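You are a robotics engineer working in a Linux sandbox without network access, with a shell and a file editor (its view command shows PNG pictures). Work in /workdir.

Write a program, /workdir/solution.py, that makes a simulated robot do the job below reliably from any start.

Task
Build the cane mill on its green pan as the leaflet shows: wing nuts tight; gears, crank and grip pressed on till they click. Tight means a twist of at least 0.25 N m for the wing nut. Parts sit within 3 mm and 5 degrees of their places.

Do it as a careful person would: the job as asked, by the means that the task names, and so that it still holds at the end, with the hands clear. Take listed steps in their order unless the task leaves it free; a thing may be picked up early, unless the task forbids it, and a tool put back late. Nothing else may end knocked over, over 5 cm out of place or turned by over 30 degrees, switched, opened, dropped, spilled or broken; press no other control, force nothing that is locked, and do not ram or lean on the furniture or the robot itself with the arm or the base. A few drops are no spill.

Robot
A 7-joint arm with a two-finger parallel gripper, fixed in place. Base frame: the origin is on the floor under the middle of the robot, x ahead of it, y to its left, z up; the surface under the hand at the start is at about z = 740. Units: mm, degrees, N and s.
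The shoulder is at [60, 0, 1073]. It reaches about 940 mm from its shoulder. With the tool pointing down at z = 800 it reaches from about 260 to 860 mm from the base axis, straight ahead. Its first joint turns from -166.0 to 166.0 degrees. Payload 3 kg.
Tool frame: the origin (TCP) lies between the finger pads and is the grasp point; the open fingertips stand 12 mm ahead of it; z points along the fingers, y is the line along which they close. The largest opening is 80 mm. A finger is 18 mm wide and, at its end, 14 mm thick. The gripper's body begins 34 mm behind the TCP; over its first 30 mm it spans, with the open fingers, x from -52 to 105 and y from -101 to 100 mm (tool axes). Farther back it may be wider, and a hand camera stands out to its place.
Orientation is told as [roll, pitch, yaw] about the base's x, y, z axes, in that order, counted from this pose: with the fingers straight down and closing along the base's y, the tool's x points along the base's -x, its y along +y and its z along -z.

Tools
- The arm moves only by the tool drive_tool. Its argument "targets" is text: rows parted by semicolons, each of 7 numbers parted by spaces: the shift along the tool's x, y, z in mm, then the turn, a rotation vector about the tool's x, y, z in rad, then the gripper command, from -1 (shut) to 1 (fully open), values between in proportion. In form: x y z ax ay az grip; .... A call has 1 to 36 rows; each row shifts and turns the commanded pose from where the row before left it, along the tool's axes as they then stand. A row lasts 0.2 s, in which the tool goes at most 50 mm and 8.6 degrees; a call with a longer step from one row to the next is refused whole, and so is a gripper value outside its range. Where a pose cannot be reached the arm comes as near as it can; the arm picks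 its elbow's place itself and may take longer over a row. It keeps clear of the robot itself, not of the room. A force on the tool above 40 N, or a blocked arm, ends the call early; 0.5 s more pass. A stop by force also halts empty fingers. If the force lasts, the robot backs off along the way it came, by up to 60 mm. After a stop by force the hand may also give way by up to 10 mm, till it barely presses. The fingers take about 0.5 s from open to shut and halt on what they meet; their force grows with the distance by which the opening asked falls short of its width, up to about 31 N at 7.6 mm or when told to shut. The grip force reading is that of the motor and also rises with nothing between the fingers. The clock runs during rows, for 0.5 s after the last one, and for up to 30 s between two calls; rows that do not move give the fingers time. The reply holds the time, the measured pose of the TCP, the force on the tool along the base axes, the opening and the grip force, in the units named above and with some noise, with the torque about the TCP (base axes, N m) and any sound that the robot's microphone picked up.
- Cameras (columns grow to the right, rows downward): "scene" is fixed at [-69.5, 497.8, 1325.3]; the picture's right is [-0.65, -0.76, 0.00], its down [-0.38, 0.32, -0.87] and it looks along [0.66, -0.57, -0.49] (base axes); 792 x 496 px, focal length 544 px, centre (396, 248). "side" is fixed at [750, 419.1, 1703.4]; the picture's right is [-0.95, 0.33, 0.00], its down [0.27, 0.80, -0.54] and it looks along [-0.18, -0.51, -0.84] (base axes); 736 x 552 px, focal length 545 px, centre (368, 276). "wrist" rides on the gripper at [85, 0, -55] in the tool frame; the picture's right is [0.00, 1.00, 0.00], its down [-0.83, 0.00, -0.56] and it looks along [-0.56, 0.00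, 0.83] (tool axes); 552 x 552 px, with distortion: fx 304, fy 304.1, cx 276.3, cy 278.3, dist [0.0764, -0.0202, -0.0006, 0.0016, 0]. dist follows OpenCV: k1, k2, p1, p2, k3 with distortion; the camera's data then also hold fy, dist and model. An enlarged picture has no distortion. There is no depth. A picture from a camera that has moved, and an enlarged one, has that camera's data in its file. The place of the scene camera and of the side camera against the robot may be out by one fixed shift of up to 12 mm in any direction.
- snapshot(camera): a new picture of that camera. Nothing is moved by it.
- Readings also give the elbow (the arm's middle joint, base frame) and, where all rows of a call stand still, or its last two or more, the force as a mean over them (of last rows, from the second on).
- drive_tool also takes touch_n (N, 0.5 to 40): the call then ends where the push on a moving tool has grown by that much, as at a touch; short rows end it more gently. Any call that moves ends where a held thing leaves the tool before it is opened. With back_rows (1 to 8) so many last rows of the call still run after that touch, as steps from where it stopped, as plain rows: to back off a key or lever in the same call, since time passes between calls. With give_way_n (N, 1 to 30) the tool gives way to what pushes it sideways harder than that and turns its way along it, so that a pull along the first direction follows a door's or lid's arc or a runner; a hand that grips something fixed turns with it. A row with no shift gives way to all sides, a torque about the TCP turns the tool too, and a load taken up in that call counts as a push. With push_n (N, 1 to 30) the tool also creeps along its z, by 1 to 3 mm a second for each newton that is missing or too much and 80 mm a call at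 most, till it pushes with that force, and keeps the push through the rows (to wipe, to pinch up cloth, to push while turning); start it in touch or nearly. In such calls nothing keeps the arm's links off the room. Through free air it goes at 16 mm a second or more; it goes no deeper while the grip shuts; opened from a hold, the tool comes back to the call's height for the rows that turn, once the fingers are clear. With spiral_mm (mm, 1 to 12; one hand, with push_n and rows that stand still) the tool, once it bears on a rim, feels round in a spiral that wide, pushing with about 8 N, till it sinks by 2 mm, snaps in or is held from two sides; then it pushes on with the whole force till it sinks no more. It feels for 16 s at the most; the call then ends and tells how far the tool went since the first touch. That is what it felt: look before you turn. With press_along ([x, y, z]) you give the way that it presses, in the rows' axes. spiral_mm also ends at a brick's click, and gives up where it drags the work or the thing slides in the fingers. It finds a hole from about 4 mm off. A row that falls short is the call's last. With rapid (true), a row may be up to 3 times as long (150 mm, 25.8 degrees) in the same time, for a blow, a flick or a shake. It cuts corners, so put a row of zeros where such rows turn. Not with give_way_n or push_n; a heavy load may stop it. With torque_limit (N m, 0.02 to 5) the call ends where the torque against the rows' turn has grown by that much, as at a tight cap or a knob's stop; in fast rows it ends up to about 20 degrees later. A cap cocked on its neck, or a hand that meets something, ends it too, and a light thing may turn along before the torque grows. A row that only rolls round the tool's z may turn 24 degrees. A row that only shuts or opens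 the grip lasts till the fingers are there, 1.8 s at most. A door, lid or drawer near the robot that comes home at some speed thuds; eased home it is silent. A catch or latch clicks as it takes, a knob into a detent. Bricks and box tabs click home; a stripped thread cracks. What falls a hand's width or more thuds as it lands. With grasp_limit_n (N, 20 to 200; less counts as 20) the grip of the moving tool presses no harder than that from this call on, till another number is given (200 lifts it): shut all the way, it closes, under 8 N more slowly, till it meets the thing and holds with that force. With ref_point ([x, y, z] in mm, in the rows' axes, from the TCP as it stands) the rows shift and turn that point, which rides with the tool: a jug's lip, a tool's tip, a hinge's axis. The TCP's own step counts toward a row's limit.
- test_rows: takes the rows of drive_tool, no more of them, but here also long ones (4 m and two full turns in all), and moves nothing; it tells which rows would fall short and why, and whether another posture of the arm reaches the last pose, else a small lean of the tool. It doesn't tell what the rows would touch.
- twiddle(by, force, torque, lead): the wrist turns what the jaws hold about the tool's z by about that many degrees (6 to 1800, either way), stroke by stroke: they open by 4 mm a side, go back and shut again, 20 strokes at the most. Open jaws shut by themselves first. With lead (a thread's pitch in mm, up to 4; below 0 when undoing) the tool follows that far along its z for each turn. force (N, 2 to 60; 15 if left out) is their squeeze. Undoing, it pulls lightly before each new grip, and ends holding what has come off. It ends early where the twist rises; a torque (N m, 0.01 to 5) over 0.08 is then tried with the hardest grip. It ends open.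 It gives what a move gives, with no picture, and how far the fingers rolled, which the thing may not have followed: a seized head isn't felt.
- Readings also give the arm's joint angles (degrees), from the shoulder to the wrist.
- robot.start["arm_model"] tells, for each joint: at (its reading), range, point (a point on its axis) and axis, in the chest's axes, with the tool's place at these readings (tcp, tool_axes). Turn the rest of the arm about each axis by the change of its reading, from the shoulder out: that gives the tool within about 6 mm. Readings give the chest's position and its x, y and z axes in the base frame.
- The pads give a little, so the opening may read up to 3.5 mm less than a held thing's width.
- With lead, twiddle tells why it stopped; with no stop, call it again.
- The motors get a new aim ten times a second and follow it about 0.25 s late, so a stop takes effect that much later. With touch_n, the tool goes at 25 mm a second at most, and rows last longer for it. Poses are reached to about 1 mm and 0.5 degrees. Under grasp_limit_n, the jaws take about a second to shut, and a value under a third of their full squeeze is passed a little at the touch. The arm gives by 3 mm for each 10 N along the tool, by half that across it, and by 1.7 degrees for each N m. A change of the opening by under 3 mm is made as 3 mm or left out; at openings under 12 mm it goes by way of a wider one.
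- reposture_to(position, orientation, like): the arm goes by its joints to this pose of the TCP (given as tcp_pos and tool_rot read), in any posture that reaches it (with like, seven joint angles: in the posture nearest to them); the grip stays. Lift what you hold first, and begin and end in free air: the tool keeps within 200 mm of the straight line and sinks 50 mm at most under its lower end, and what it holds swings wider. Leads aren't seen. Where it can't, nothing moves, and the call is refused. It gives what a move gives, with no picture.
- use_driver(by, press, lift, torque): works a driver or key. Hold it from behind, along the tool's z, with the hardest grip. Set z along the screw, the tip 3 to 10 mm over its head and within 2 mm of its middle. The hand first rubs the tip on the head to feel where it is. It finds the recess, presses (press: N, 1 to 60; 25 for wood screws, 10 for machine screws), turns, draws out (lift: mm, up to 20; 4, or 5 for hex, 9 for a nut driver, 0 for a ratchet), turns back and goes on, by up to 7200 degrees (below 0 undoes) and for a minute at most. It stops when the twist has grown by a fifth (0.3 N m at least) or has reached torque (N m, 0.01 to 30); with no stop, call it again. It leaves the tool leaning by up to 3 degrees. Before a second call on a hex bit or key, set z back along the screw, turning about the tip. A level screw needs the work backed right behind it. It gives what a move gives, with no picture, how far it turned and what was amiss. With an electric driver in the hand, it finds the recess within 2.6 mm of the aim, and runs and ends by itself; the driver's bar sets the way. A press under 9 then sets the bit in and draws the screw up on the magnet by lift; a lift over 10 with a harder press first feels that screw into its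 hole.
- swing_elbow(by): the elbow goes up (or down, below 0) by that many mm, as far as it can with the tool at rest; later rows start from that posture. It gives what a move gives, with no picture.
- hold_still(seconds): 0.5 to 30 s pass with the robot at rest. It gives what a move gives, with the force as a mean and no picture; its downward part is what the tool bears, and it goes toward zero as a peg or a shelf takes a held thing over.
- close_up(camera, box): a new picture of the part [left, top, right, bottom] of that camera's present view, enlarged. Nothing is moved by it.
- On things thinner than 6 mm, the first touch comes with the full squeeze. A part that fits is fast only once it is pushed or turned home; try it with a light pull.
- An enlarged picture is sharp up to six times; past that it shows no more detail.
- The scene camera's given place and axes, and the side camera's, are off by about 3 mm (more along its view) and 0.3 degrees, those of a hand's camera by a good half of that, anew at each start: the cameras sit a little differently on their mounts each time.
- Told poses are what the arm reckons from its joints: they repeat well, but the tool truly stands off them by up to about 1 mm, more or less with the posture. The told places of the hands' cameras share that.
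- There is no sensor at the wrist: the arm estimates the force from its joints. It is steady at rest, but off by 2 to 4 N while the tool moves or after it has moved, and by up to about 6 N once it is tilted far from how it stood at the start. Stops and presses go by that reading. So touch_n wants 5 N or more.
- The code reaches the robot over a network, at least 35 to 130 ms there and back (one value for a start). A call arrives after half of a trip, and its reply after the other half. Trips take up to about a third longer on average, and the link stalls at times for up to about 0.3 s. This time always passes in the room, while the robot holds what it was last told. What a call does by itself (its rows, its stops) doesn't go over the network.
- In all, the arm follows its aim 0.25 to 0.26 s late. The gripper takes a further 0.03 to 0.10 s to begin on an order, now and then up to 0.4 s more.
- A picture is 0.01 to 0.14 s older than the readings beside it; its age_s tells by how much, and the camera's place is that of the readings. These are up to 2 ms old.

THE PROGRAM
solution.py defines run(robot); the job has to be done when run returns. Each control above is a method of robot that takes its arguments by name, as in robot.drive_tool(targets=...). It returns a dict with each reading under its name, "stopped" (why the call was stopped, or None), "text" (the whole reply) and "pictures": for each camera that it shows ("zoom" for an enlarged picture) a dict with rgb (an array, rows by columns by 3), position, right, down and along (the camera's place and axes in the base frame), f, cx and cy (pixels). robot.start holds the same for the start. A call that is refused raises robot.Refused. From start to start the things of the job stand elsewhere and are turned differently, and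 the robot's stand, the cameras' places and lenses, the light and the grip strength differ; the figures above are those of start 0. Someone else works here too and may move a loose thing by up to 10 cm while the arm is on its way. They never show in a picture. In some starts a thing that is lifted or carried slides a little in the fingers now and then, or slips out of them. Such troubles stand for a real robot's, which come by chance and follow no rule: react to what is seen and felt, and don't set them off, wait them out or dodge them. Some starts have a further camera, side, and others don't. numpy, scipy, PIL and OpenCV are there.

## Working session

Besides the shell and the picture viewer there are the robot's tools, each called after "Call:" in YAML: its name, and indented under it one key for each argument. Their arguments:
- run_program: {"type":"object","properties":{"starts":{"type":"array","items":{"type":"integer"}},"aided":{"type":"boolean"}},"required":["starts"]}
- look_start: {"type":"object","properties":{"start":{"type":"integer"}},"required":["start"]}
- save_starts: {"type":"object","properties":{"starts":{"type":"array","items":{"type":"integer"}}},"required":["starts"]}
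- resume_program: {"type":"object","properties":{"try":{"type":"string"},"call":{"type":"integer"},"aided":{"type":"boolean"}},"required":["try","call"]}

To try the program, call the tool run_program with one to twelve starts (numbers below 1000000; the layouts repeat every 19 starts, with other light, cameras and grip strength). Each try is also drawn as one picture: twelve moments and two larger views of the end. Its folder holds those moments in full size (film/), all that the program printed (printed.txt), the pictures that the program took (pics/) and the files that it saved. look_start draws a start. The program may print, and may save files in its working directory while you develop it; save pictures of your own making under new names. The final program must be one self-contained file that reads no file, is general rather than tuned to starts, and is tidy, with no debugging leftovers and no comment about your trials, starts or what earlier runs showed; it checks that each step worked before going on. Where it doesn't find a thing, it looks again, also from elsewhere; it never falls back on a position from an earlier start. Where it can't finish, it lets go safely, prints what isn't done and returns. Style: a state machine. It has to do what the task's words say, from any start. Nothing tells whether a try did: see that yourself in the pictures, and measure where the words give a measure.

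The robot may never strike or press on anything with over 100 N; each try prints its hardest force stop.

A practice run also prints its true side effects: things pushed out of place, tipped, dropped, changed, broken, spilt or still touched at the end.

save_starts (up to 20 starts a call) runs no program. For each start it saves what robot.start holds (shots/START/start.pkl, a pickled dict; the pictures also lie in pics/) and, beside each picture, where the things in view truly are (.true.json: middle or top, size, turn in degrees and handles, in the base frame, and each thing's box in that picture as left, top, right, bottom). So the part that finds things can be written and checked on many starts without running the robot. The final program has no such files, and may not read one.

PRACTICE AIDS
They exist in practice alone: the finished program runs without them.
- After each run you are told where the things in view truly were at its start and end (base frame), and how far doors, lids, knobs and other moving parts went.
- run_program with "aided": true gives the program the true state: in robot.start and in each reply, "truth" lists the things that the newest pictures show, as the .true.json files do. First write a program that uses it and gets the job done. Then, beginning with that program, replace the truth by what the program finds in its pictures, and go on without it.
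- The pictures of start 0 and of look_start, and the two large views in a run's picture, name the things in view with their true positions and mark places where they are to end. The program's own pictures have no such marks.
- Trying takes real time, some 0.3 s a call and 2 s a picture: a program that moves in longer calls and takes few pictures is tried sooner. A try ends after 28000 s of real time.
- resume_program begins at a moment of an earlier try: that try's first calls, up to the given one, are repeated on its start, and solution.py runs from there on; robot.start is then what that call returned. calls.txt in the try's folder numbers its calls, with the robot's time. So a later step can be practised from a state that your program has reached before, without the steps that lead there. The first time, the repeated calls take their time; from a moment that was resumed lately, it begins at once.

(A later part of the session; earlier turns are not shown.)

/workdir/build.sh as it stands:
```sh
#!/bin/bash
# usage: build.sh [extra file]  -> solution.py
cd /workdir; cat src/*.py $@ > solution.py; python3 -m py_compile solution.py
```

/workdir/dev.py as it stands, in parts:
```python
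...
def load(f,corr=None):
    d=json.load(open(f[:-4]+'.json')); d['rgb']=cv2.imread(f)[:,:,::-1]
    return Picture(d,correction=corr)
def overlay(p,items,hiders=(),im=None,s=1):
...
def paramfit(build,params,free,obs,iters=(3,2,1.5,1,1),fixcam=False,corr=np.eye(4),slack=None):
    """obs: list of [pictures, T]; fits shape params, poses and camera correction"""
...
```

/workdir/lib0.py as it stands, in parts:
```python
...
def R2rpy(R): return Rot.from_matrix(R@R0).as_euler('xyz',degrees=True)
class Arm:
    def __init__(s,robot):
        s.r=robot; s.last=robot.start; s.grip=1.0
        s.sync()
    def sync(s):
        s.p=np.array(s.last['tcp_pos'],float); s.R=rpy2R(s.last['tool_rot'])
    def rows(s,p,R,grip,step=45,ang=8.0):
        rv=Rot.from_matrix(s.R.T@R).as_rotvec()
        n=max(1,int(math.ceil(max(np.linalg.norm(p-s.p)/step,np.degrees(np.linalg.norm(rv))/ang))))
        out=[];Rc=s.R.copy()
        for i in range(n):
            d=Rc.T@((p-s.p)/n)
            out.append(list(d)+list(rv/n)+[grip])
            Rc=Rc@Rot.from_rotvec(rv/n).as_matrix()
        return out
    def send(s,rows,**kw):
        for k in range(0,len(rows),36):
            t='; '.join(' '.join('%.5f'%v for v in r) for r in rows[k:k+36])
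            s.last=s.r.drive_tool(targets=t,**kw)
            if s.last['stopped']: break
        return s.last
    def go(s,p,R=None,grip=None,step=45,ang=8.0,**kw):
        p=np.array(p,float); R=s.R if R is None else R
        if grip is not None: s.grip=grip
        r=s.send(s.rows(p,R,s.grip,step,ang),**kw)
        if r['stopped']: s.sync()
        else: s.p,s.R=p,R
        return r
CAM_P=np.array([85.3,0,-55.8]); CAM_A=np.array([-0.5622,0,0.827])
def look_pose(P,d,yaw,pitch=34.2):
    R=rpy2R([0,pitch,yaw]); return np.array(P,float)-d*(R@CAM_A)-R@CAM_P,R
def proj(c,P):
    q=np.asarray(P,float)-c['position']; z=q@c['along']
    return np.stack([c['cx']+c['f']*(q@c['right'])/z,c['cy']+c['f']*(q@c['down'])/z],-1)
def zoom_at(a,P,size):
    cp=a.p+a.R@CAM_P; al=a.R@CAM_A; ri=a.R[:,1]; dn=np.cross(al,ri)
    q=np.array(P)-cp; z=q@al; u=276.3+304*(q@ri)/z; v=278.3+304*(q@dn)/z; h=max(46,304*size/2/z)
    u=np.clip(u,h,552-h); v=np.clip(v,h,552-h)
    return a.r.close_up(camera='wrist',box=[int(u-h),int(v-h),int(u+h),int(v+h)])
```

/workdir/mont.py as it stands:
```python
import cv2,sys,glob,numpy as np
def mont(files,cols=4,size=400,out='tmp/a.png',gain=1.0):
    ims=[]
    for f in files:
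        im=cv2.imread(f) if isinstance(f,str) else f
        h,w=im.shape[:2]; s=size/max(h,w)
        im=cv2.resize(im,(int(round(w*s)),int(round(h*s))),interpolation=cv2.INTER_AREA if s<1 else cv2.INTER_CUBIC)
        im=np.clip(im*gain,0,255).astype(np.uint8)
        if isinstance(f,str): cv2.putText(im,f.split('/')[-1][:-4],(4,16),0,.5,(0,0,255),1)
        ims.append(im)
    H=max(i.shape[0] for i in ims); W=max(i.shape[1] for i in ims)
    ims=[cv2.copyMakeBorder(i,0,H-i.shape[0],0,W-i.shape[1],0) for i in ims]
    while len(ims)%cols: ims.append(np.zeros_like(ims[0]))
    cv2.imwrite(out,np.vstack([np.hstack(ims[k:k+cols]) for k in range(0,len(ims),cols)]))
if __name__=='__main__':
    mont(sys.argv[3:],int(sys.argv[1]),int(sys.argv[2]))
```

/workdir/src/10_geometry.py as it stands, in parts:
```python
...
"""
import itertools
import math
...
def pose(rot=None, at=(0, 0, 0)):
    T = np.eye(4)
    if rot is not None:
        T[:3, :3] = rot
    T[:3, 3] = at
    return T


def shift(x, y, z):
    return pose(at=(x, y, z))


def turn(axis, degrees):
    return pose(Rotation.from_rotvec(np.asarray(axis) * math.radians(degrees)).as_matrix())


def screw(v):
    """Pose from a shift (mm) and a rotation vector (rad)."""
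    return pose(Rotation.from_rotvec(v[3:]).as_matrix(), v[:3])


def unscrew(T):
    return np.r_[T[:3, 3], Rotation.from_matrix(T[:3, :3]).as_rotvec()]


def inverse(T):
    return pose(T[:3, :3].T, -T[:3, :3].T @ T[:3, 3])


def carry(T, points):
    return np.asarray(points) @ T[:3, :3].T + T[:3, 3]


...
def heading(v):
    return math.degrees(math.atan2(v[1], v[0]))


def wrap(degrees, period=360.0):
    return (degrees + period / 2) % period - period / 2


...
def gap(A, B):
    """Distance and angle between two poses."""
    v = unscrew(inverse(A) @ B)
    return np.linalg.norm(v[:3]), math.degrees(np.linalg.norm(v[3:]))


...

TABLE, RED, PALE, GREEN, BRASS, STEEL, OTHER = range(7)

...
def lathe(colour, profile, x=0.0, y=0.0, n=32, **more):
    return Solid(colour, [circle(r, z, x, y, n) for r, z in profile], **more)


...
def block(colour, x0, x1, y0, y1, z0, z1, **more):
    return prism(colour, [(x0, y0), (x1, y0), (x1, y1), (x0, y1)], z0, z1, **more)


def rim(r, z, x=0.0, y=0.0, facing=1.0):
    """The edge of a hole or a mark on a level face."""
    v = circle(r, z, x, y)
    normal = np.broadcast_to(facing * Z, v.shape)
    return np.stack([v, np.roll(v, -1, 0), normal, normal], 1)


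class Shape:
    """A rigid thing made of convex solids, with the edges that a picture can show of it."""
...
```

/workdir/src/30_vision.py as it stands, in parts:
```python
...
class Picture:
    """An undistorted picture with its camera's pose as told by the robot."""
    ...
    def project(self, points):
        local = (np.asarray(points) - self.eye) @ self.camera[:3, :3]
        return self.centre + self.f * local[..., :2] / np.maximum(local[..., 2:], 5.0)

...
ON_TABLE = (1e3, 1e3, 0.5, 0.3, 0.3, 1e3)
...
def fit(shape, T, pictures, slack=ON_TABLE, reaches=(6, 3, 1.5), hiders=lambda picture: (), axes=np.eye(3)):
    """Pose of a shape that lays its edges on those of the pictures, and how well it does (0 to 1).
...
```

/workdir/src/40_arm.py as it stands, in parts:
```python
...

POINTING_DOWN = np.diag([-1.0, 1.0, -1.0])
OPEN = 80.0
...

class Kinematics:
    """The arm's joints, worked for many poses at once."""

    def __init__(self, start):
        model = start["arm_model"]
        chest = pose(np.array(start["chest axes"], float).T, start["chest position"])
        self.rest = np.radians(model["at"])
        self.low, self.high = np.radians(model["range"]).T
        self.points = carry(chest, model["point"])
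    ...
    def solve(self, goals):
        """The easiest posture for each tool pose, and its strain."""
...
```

View /workdir/tmp/a.png

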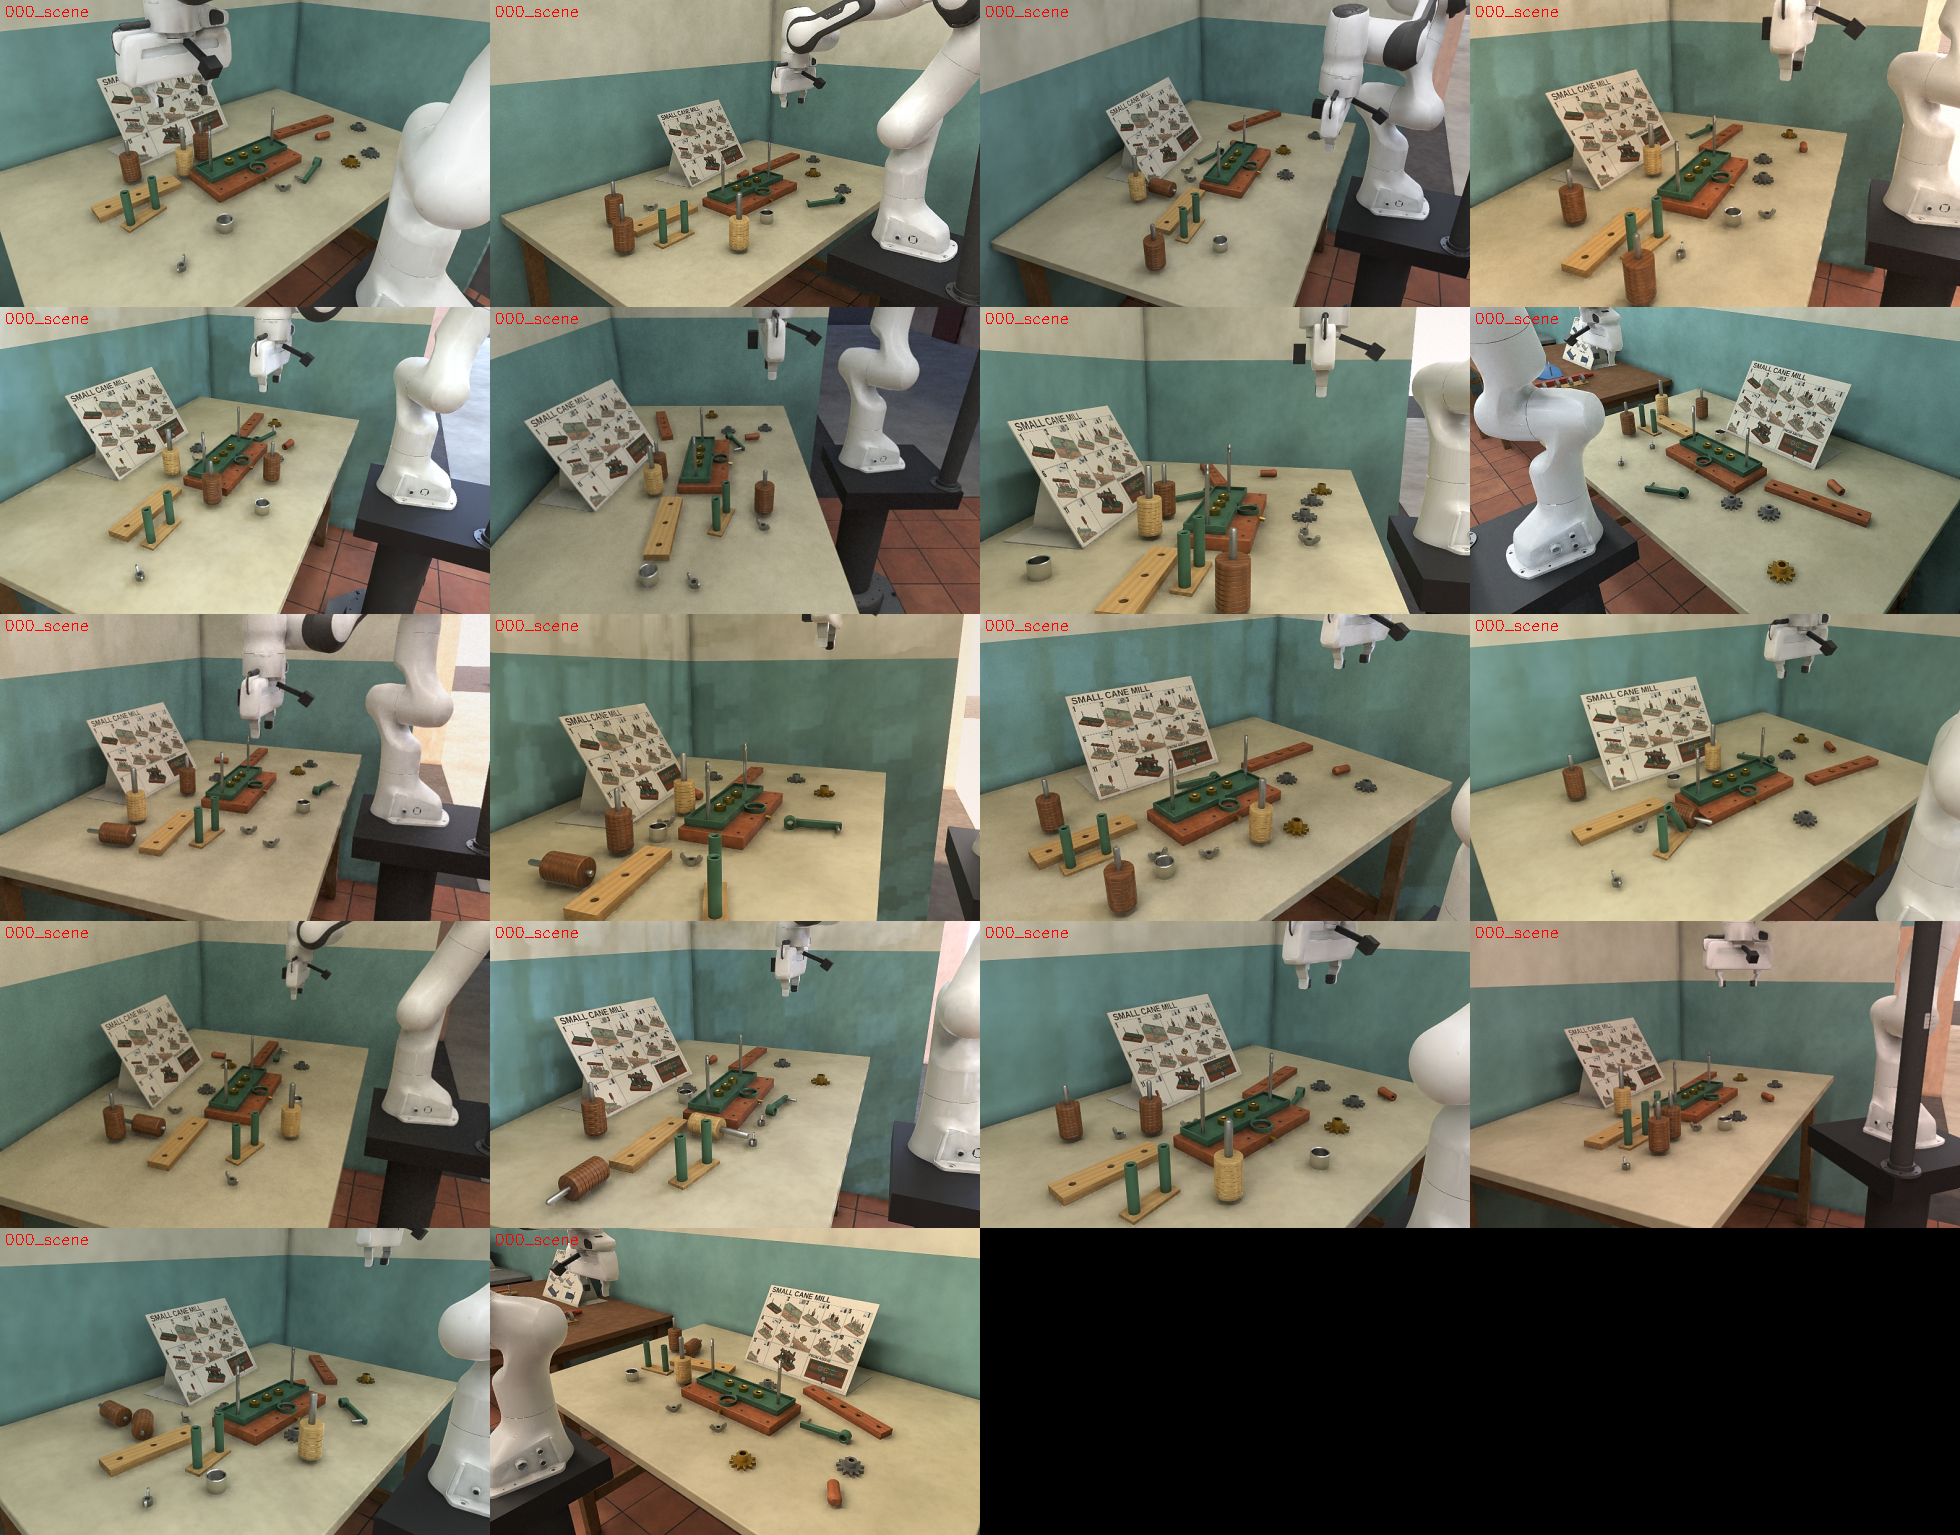

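```bash
cd /workdir; sed -n '/def build/,/pics=/p' /tmp/t.py; python3 - <<'E'
from dev import *
start,out=pickle.load(open('runs/007_start9/out.pkl','rb'))
ims=[z['rgb'][:,:,::-1].copy() for tag,z,r,info in out]
mont([ims[i] for i in (0,5,4)],3,660,gain=1.3)
E
```

```text
def build(bp,br,bz,bi,pf,sx,sr,sz,sr2,ry,ro,ri,rz,dr,wz,s1,s2,sy,scr):
    S=[block(RED,-170,170,-100,55,0,29,outline=False),block(GREEN,-155,155,-48,48,30,37,outline=False),block(GREEN,-155,155,44,48,30,46,outline=False),block(GREEN,-155,155,-48,-44,30,46,outline=False),
       lathe(GREEN,[(ro,wz),(ro,rz)],y=ry)]
    S+=[lathe(BRASS,[(br,pf),(br,bz)],x=x) for x in (-bp,0,bp)]
    S+=[lathe(STEEL,[(sr,pf),(sr,sz-2),(sr2,sz)],x=x,n=24) for x in (-sx,sx)]
    return Shape(S,[rim(bi,bz,x) for x in (-bp,0,bp)]+[rim(ri,rz,y=ry)]+[rim(scr,wz+.5,x,sy) for x in (-s2,-s1,s1,s2)])
P=dict(bp=56,br=15,bz=53.5,bi=8.2,pf=38,sx=125,sr=5,sz=176.5,sr2=4,ry=-71,ro=27,ri=24,rz=42.5,dr=8,wz=30,s1=60,s2=150,sy=-82,scr=4)
pics=[Picture(p) for tag,p,r,i in out if tag=='base']
```

View /workdir/tmp/a.png

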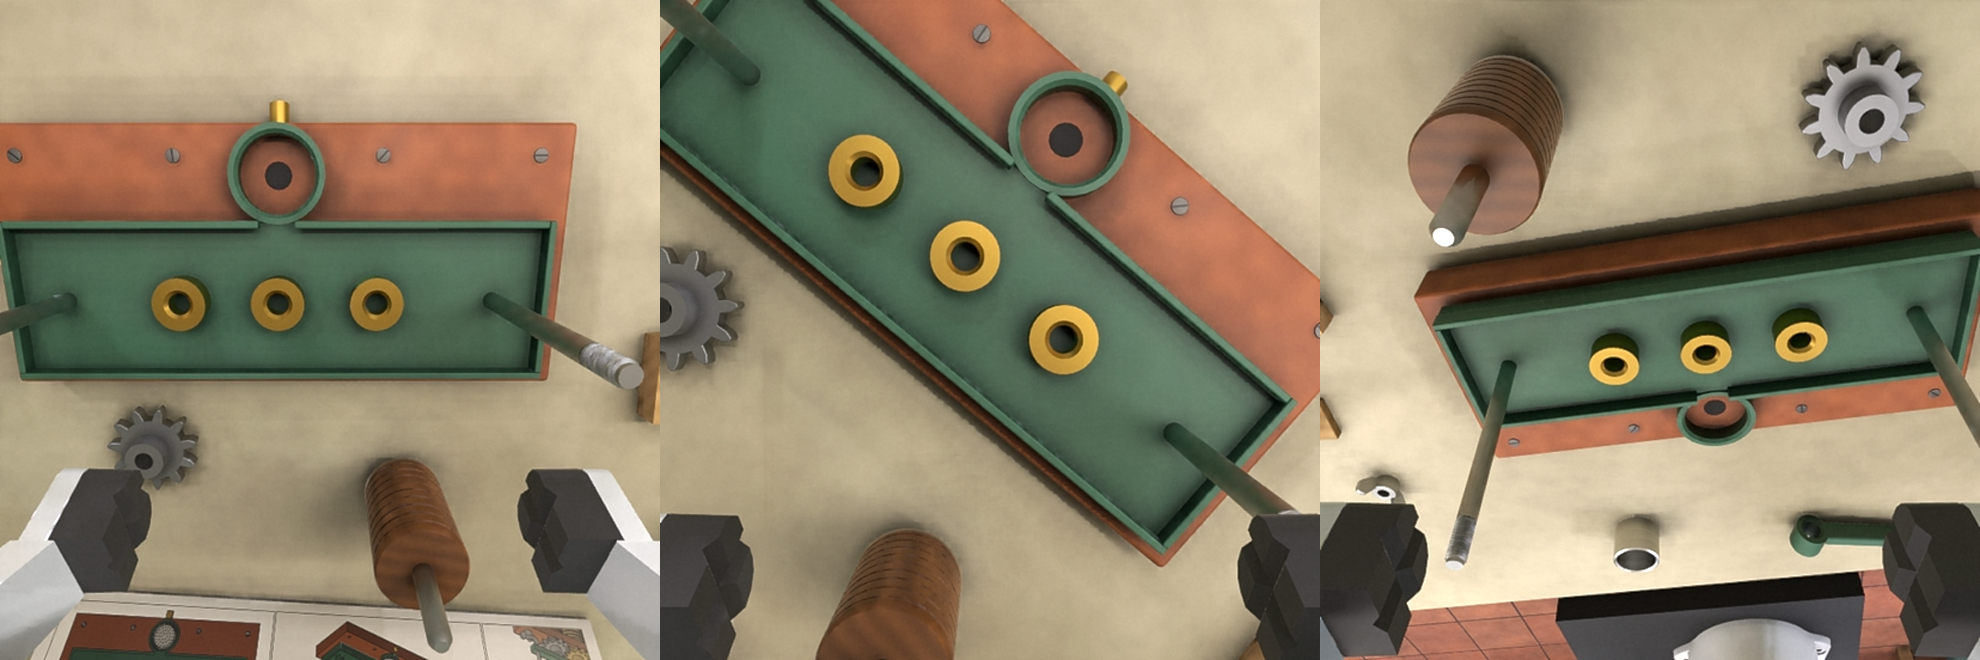

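```bash
cd /workdir; cat > /tmp/t3.py <<'E'
import sys; sys.path.insert(0,'/workdir'); sys.path.insert(0,'/tmp')
from dev import *
start,out=pickle.load(open('runs/007_start9/out.pkl','rb'))
corr,T=pickle.load(open('tmp/corr9.pkl','rb'))
pics=[Picture(p) for tag,p,r,i in out if tag=='base']
def build(br=15,bi=8.2,bc=10.5,pf=40,sz=176,sr2=4,ry=-71,ro=27,ri=23.4,rz=42,dr=8,wz=30,sy=-82,scr=4,sh=30.7,wx=169.5,wy0=-99.5,wy1=54,px=155,py=48,pz=46,t=3.5):
    S=[block(RED,-wx,wx,wy0,wy1,0,wz),block(GREEN,-px,px,-py,py,wz,pf,outline=False),block(GREEN,-px,px,py-t,py,wz,pz)]
    for s in (0,180): S+=[block(GREEN,px-t,px,-py+t+.2,py-t-.2,wz,pz,place=turn(Z,s))]
    S+=[block(GREEN,-px,-12,-py,-py+t,wz,pz),block(GREEN,12,px,-py,-py+t,wz,pz),lathe(GREEN,[(ro,wz),(ro,rz)],y=ry)]
    S+=[lathe(BRASS,[(br,pf),(br,54)],x=x) for x in (-56,0,56)]
    S+=[lathe(STEEL,[(5,pf),(5,sz-2),(sr2,sz)],x=x,n=24) for x in (-125,125)]
    return Shape(S,[rim(bi,54,-56),rim(bi,54,56),rim(bc,54),rim(ri,rz,y=ry)]+[rim(scr,sh,x,sy) for x in (-150,-60,60,150)])
import inspect
P={n:p.default for n,p in inspect.signature(build).parameters.items()}
P2,obs,corr=paramfit(build,P,[k for k in P if k not in ['dr']],[(pics,T)],corr=corr,iters=(3,2,2,1.5,1,1,1),slack=(1e3,1e3,1e3,1e3,1e3,1e3))
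print({k:round(float(v),2) for k,v in P2.items()}); print(unscrew(obs[0][1])*np.repeat([1,57.3],3),unscrew(corr)*np.repeat([1,57.3],3))
S=build(**P2); T=obs[0][1]
for p in pics:
    T1,sc=fit(S,T,[p],(1e3,1e3,1e3,.01,.01,1e3),(2,1,1)); print(T1[:3,3]-T[:3,3],round(heading(T1[:,0])-heading(T[:,0]),2),round(sc,2))
ims=[overlay(pics[i],[(S,T)]) for i in (0,5,4)]
# leaflet
def card(a=200,h=290): return Shape([block(OTHER,-a,a,0,1,0,h)],spacing=5)
for n in (9,0,11,16,8,1):
    p=load(f'shots/{n}/pics/000_scene.png')
    guess={9:(580.5,0,-90),0:(631,-101,-90),11:(745,-45,-90)}.get(n)
    if guess is None: continue
    Tb,sc=fit(S,shift(guess[0],guess[1],740)@turn(Z,guess[2]),[p],ON_TABLE,(20,10,6,3,2))
    best=max((fit(card(),Tb@shift(x,y,0)@turn(X,-tl),[p],(100,100,2,8,.3,8),(30,20,10,5,3)) for x in (-40,0,40) for y in (200,230,260,290) for tl in (20,30)),key=lambda a:a[1])
    par,ob,_=paramfit(card,dict(a=200,h=290),['a','h'],[([p],best[0])],iters=(8,5,3,3),fixcam=True,slack=(100,100,1,8,8,8))
    L=inverse(Tb)@ob[0][1]; print(n,Tb[:3,3],heading(Tb[:,0]),sc,best[1],par,unscrew(L)*np.repeat([1,57.3],3))
    ims.append(overlay(p,[(S,Tb),(card(**par),ob[0][1])]))
mont(ims,3,660,gain=1.2)
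E
python3 /tmp/t3.py | grep -v topol
```

```text
{'br': 15.08, 'bi': 8.08, 'bc': 8.09, 'pf': 40.18, 'sz': 175.79, 'sr2': 3.97, 'ry': -71.04, 'ro': 27.0, 'ri': 23.31, 'rz': 41.99, 'dr': 8.0, 'wz': 28.78, 'sy': -82.02, 'scr': 3.93, 'sh': 30.8, 'wx': 169.53, 'wy0': -99.53, 'wy1': 54.82, 'px': 155.15, 'py': 46.04, 'pz': 48.88, 't': 3.64}
[580.44  -0.43 741.28  -0.03   0.03 -90.12] [-0.5  -0.51  1.3  -0.11 -0.09  0.06]
[ 0.42  0.09 -0.45] 0.0 0.78
[-0.12  0.01 -0.07] -0.01 0.76
[ 0.09 -0.03  0.16] -0.03 0.85
[ 0.08 -0.22 -0.01] 0.01 0.76
[-0.34  0.04  0.05] 0.04 0.7
[-0.11 -0.03 -0.25] 0.01 0.88
[-0.2   0.16  0.14] 0.05 0.71
9 [587.89 -31.38 740.38] -90.47203420533471 0.39350445176755444 0.4444027698626009 {'a': np.float64(194.21645498248122), 'h': np.float64(289.892726224519)} [-36.51 265.02  -0.72 -30.19   1.27  -4.58]
0 [ 643.56 -106.06  740.12] -90.38013896799987 0.4895568173835175 0.28398173195360704 {'a': np.float64(201.515798970094), 'h': np.float64(288.097338266781)} [ 28.84 265.5   -0.44 -28.69  -3.44   2.61]
11 [736.95 -47.31 740.02] -90.32755904243187 0.4973693340282945 0.4842438464793676 {'a': np.float64(196.79003281255663), 'h': np.float64(293.39456408509955)} [ -4.88 256.29   0.61 -32.05  -0.79  -9.92]
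```

View /workdir/tmp/a.png

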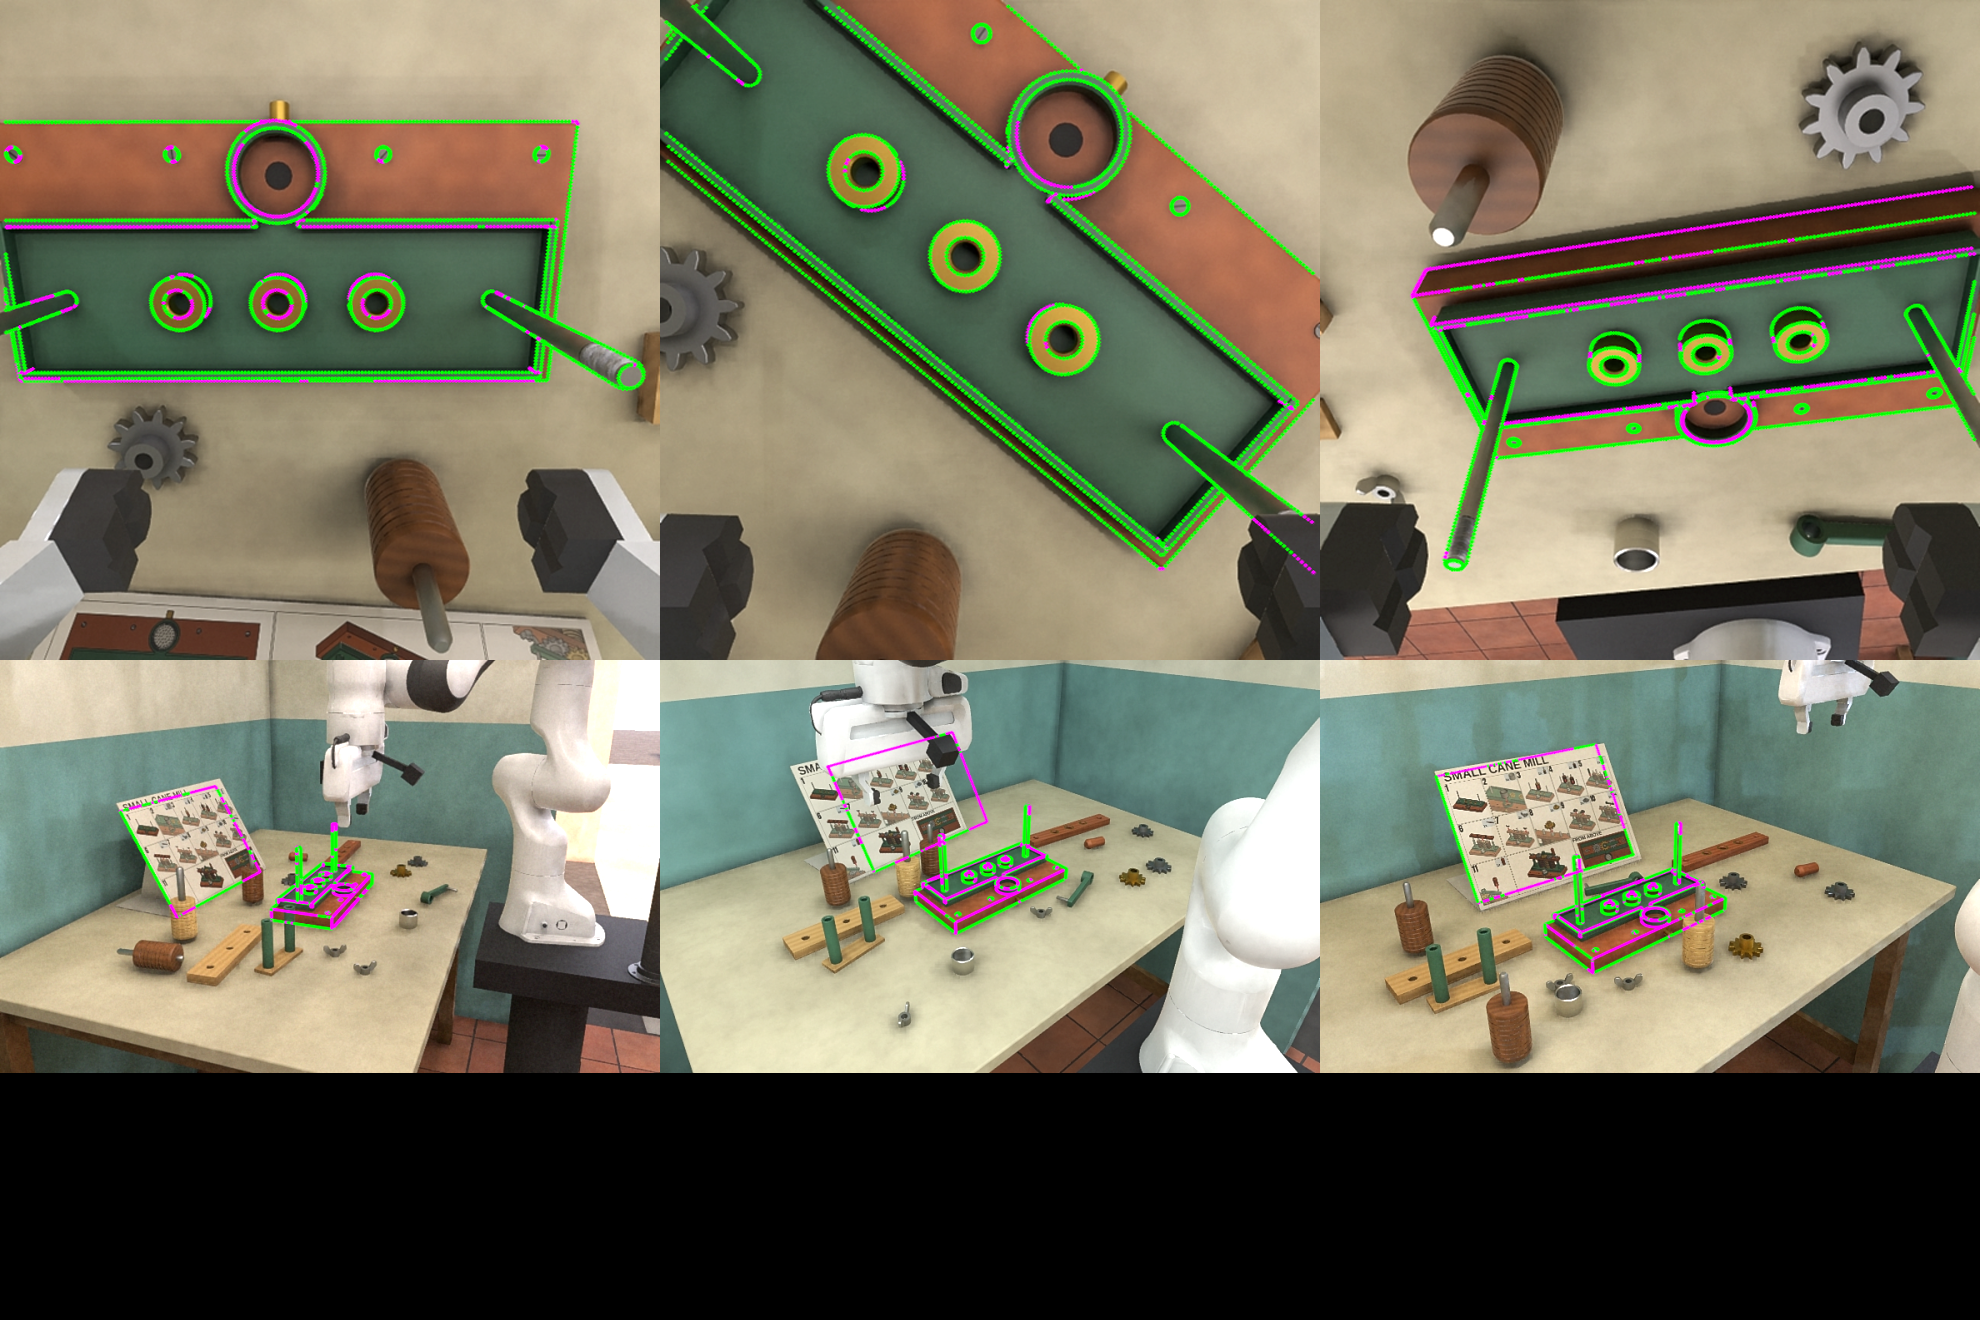

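```bash
cd /workdir; cat > src/15_hand.py <<'E'


# ---------------------------------------------------------------- the hand

POINTING_DOWN = np.diag([-1.0, 1.0, -1.0])
OPEN = 80.0
PAD_MIDDLE = 3.0

# Boxes (x0, x1, y0, y1, z0, z1) in the tool frame, mirrored in y; a finger's y counts from its pad.
BODY_BOXES = np.array([(-19, 19, -101, 101, -45, -34), (-22, 22, -103, 103, -90, -45),
                       (-32, 32, -103, 103, -155, -88), (-55, -28, -18, 18, -130, -43),
                       (72, 109, -15, 15, -130, -47), (30, 80, -8, 8, -130, -65),
                       (-46, 46, -46, 46, -290, -105)], np.float32)
FINGER_BOXES = np.array([(-6.5, 6.5, 0, 15, 9, 12), (-9, 9, 0, 15, -6, 9.5), (-10, 10, 7, 21, -15, -6),
                         (-10.5, 10.5, 11, 27, -34, -15)], np.float32)


def tool_pose(at, yaw=0.0, pitch=0.0, roll=0.0):
    return pose(Rotation.from_euler("xyz", (roll, pitch, yaw), degrees=True).as_matrix() @ POINTING_DOWN, at)


def box_distance(points, boxes):
    """Distance of each point from the nearest box."""
    outside = np.maximum(np.maximum(boxes[:, ::2] - points[:, None], points[:, None] - boxes[:, 1::2]), 0)
    return np.sqrt(np.einsum("ijk,ijk->ij", outside, outside).min(1))


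def hand_clearance(tools, widths, play, points, far=30.0):
    """Room (up to far) between the points and, at each tool pose, the hand's body and its fingers.

    The fingers move between the widths and an opening that is wider by play.
    """
    body, fingers = np.full((2, len(tools)), far)
    boxes = FINGER_BOXES + np.float32([0, 0, 0, play / 2, 0, 0])
    points = points.astype(np.float32)
    for first in range(0, len(tools), 64):
        some = tools[first:first + 64].astype(np.float32)
        local = points @ some[:, :3, :3] - some[:, None, :3, 3] @ some[:, :3, :3]
        x, y, z = local[..., 0], np.abs(local[..., 1]), local[..., 2]
        i, j = np.nonzero((x > -55 - far) & (x < 109 + far) & (y < 103 + far) & (z < far - 34))
        np.minimum.at(body, first + i, box_distance(local[i, j], BODY_BOXES))
        i, j = np.nonzero((np.abs(x) < 11 + far) & (y < 67 + far) & (z > -34 - far) & (z < 12 + far))
        beside = np.column_stack([x[i, j], y[i, j] - widths[first + i] / 2, z[i, j]])
        np.minimum.at(fingers, first + i, box_distance(beside, boxes))
    return body, fingers


def hand_height(tools, openings):
    """Height of the lowest corner of the hand's body, and of its fingers, at each tool pose."""
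    up = tools[:, 2, :3]

    def lowest(boxes, up):
        return np.minimum(up[:, None] * boxes[:, ::2], up[:, None] * boxes[:, 1::2]).sum(2).min(1)

    lower = np.column_stack([up[:, 0], -np.abs(up[:, 1]), up[:, 2]])
    return (tools[:, 2, 3] + lowest(BODY_BOXES, up),
            tools[:, 2, 3] + lowest(FINGER_BOXES, lower) + lower[:, 1] * openings / 2)


@functools.lru_cache(None)
def finger_shape(opening):
    """The fingers, a little enlarged, as they hide things from the hand's camera."""
    boxes = FINGER_BOXES + (-1, 1, opening / 2 - 0.5, opening / 2 + 1, -1, 1)
    return Shape([block(OTHER, *box, place=turn(Z, side), outline=False) for box in boxes for side in (0, 180)])
E
sed -i 's/^import itertools/import functools\nimport itertools/' src/10_geometry.py
sed -i 's/TABLE, RED, PALE, GREEN, BRASS, STEEL, OTHER = range(7)/TABLE, RED, PALE, GREEN, BRASS, GREY, OTHER = range(7)/' src/10_geometry.py
python3 - <<'E'
s=open('/workdir/src/40_arm.py').read()
a=s.index('POINTING_DOWN ='); b=s.index('class Kinematics')
s=s[:a]+s[b:]
s+='''

class Arm:
    """The robot's controls, worked in poses, and what it last read."""

    def __init__(self, robot):
        self.robot = robot
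        self.kinematics = Kinematics(robot.start)
        self.correction = np.eye(4)
        self.asked = OPEN
        self._read(robot.start)

    def _read(self, reply, aim=None):
        self.reply, self.stopped = reply, reply.get("stopped")
        self.tool = tool_pose(reply["tcp_pos"], *reply["tool_rot"][::-1])
        self.posture = np.radians(reply["joint angles"])
        self.opening = reply["grip_width"]
        self.force, self.torque = np.array(reply["contact_force"]), np.array(reply["ft_torque"])
        missed = aim is None or self.stopped or gap(aim, self.tool)[0] > 4 or gap(aim, self.tool)[1] > 2
        self.aim = self.tool if missed else aim
        return not missed

    def _drive(self, poses, **options):
        """Runs one row for each pose; tells whether the tool got to the last."""
        steps = [unscrew(inverse(a) @ b) for a, b in zip([self.aim] + poses[:-1], poses)]
        rows = "; ".join(" ".join(f"{v:.4f}" for v in (*step, self.asked / 40 - 1)) for step in steps)
        return self._read(self.robot.drive_tool(targets=rows, **options), poses[-1])

    def line(self, goal, speed=150.0, **options):
        """Moves the tool straight to the goal (speed in mm/s); tells whether it got there."""
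        distance, degrees = gap(self.aim, goal)
        count = int(max(distance / (0.2 * speed), degrees / 8)) + 1
        start, spin = self.aim, unscrew(inverse(self.aim) @ goal)[3:]
        poses = [pose((start @ screw(np.r_[0, 0, 0, t * spin]))[:3, :3], (1 - t) * start[:3, 3] + t * goal[:3, 3])
                 for t in np.arange(1, count + 1) / count]
        return all(self._drive(poses[i:i + 36], **options) for i in range(0, count, 36))

    def stay(self, rows=2, **options):
        return self._drive([self.aim] * rows, **options)

    def grip(self, opening):
        self.asked = float(np.clip(opening, 0, OPEN))
        self.stay(1)

    def repose(self, goal, posture):
        """Goes to the goal by the joints; tells whether it got there."""
        angles = Rotation.from_matrix(goal[:3, :3] @ POINTING_DOWN).as_euler("xyz", degrees=True)
        try:
            reply = self.robot.reposture_to(position=goal[:3, 3].tolist(), orientation=angles.tolist(),
                                            like=np.degrees(posture).tolist())
        except self.robot.Refused:
            return False
        return self._read(reply, goal)

    def photo(self, box=(0, 0, 552, 552)):
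        reply = self.robot.close_up(camera="wrist", box=[int(v) for v in box])
        return Picture(reply["pictures"]["zoom"], self.tool, self.opening, self.correction)
'''
open('/workdir/src/40_arm.py','w').write(s)
E
cat > exp/e2.py <<'E'
import pickle,time
LENS=np.array([85.3,0,-55.8])
def run(robot):
    arm=Arm(robot); K=arm.kinematics; out=[]; truth={}
    cs=np.array([t['centre'] for t in robot.start['truth']]); az0=heading(cs.mean(0)); az0=45 if az0>28 else 0
    done=set()
    for az in (-64,-32,0,32,64):
        R=tool_pose((0,0,0),az0+az,22)[:3,:3]
        eye=carry(turn(Z,az0+az),(470,0,740+480))
        G=pose(R,eye-R@LENS); q,st=K.solve([G]); ok=arm.repose(G,q[0]); print(az,st,ok,arm.reply['clock'])
        r=robot.close_up(camera='wrist',box=[0,0,552,552]); p=Picture(r['pictures']['zoom'])
        out.append(('wide',r['pictures']['zoom'],arm.tool,None))
        for t in r['truth']:
            key=(t['name'],tuple(t['centre'])); truth[key]=t
            if key in done or (abs(wrap(heading(t['centre'])-az0-az))>16 and az!=64): continue
            done.add(key)
            u=p.project(np.array(t['centre'],float)); d=np.linalg.norm(t['centre']-p.eye)
            h=max(46,(max(t['size'])/2+25)*p.f/d)
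            u=np.clip(u,h,552-h)
            z=robot.close_up(camera='wrist',box=[int(v) for v in (u[0]-h,u[1]-h,u[0]+h,u[1]+h)])
            out.append(('zoom',z['pictures']['zoom'],arm.tool,t))
    pickle.dump((list(truth.values()),out),open('out.pkl','wb'))
E
./build.sh exp/e2.py; python3 - <<'E'
import pickle
start,out=pickle.load(open('/workdir/runs/007_start9/out.pkl','rb'))
print(start.keys()); print(out[0][2].keys())
E
```

```text
dict_keys(['stopped', 'text', 'clock', 'tcp_pos', 'tool_rot', 'contact_force', 'ft_torque', 'grip_width', 'grip_force', 'joint angles', 'elbow', 'chest position', 'chest axes', 'truth', 'pictures', 'arm_model'])
dict_keys(['stopped', 'text', 'clock', 'tcp_pos', 'tool_rot', 'contact_force', 'ft_torque', 'grip_width', 'grip_force', 'joint angles', 'elbow', 'chest position', 'chest axes', 'truth', 'pictures'])
```

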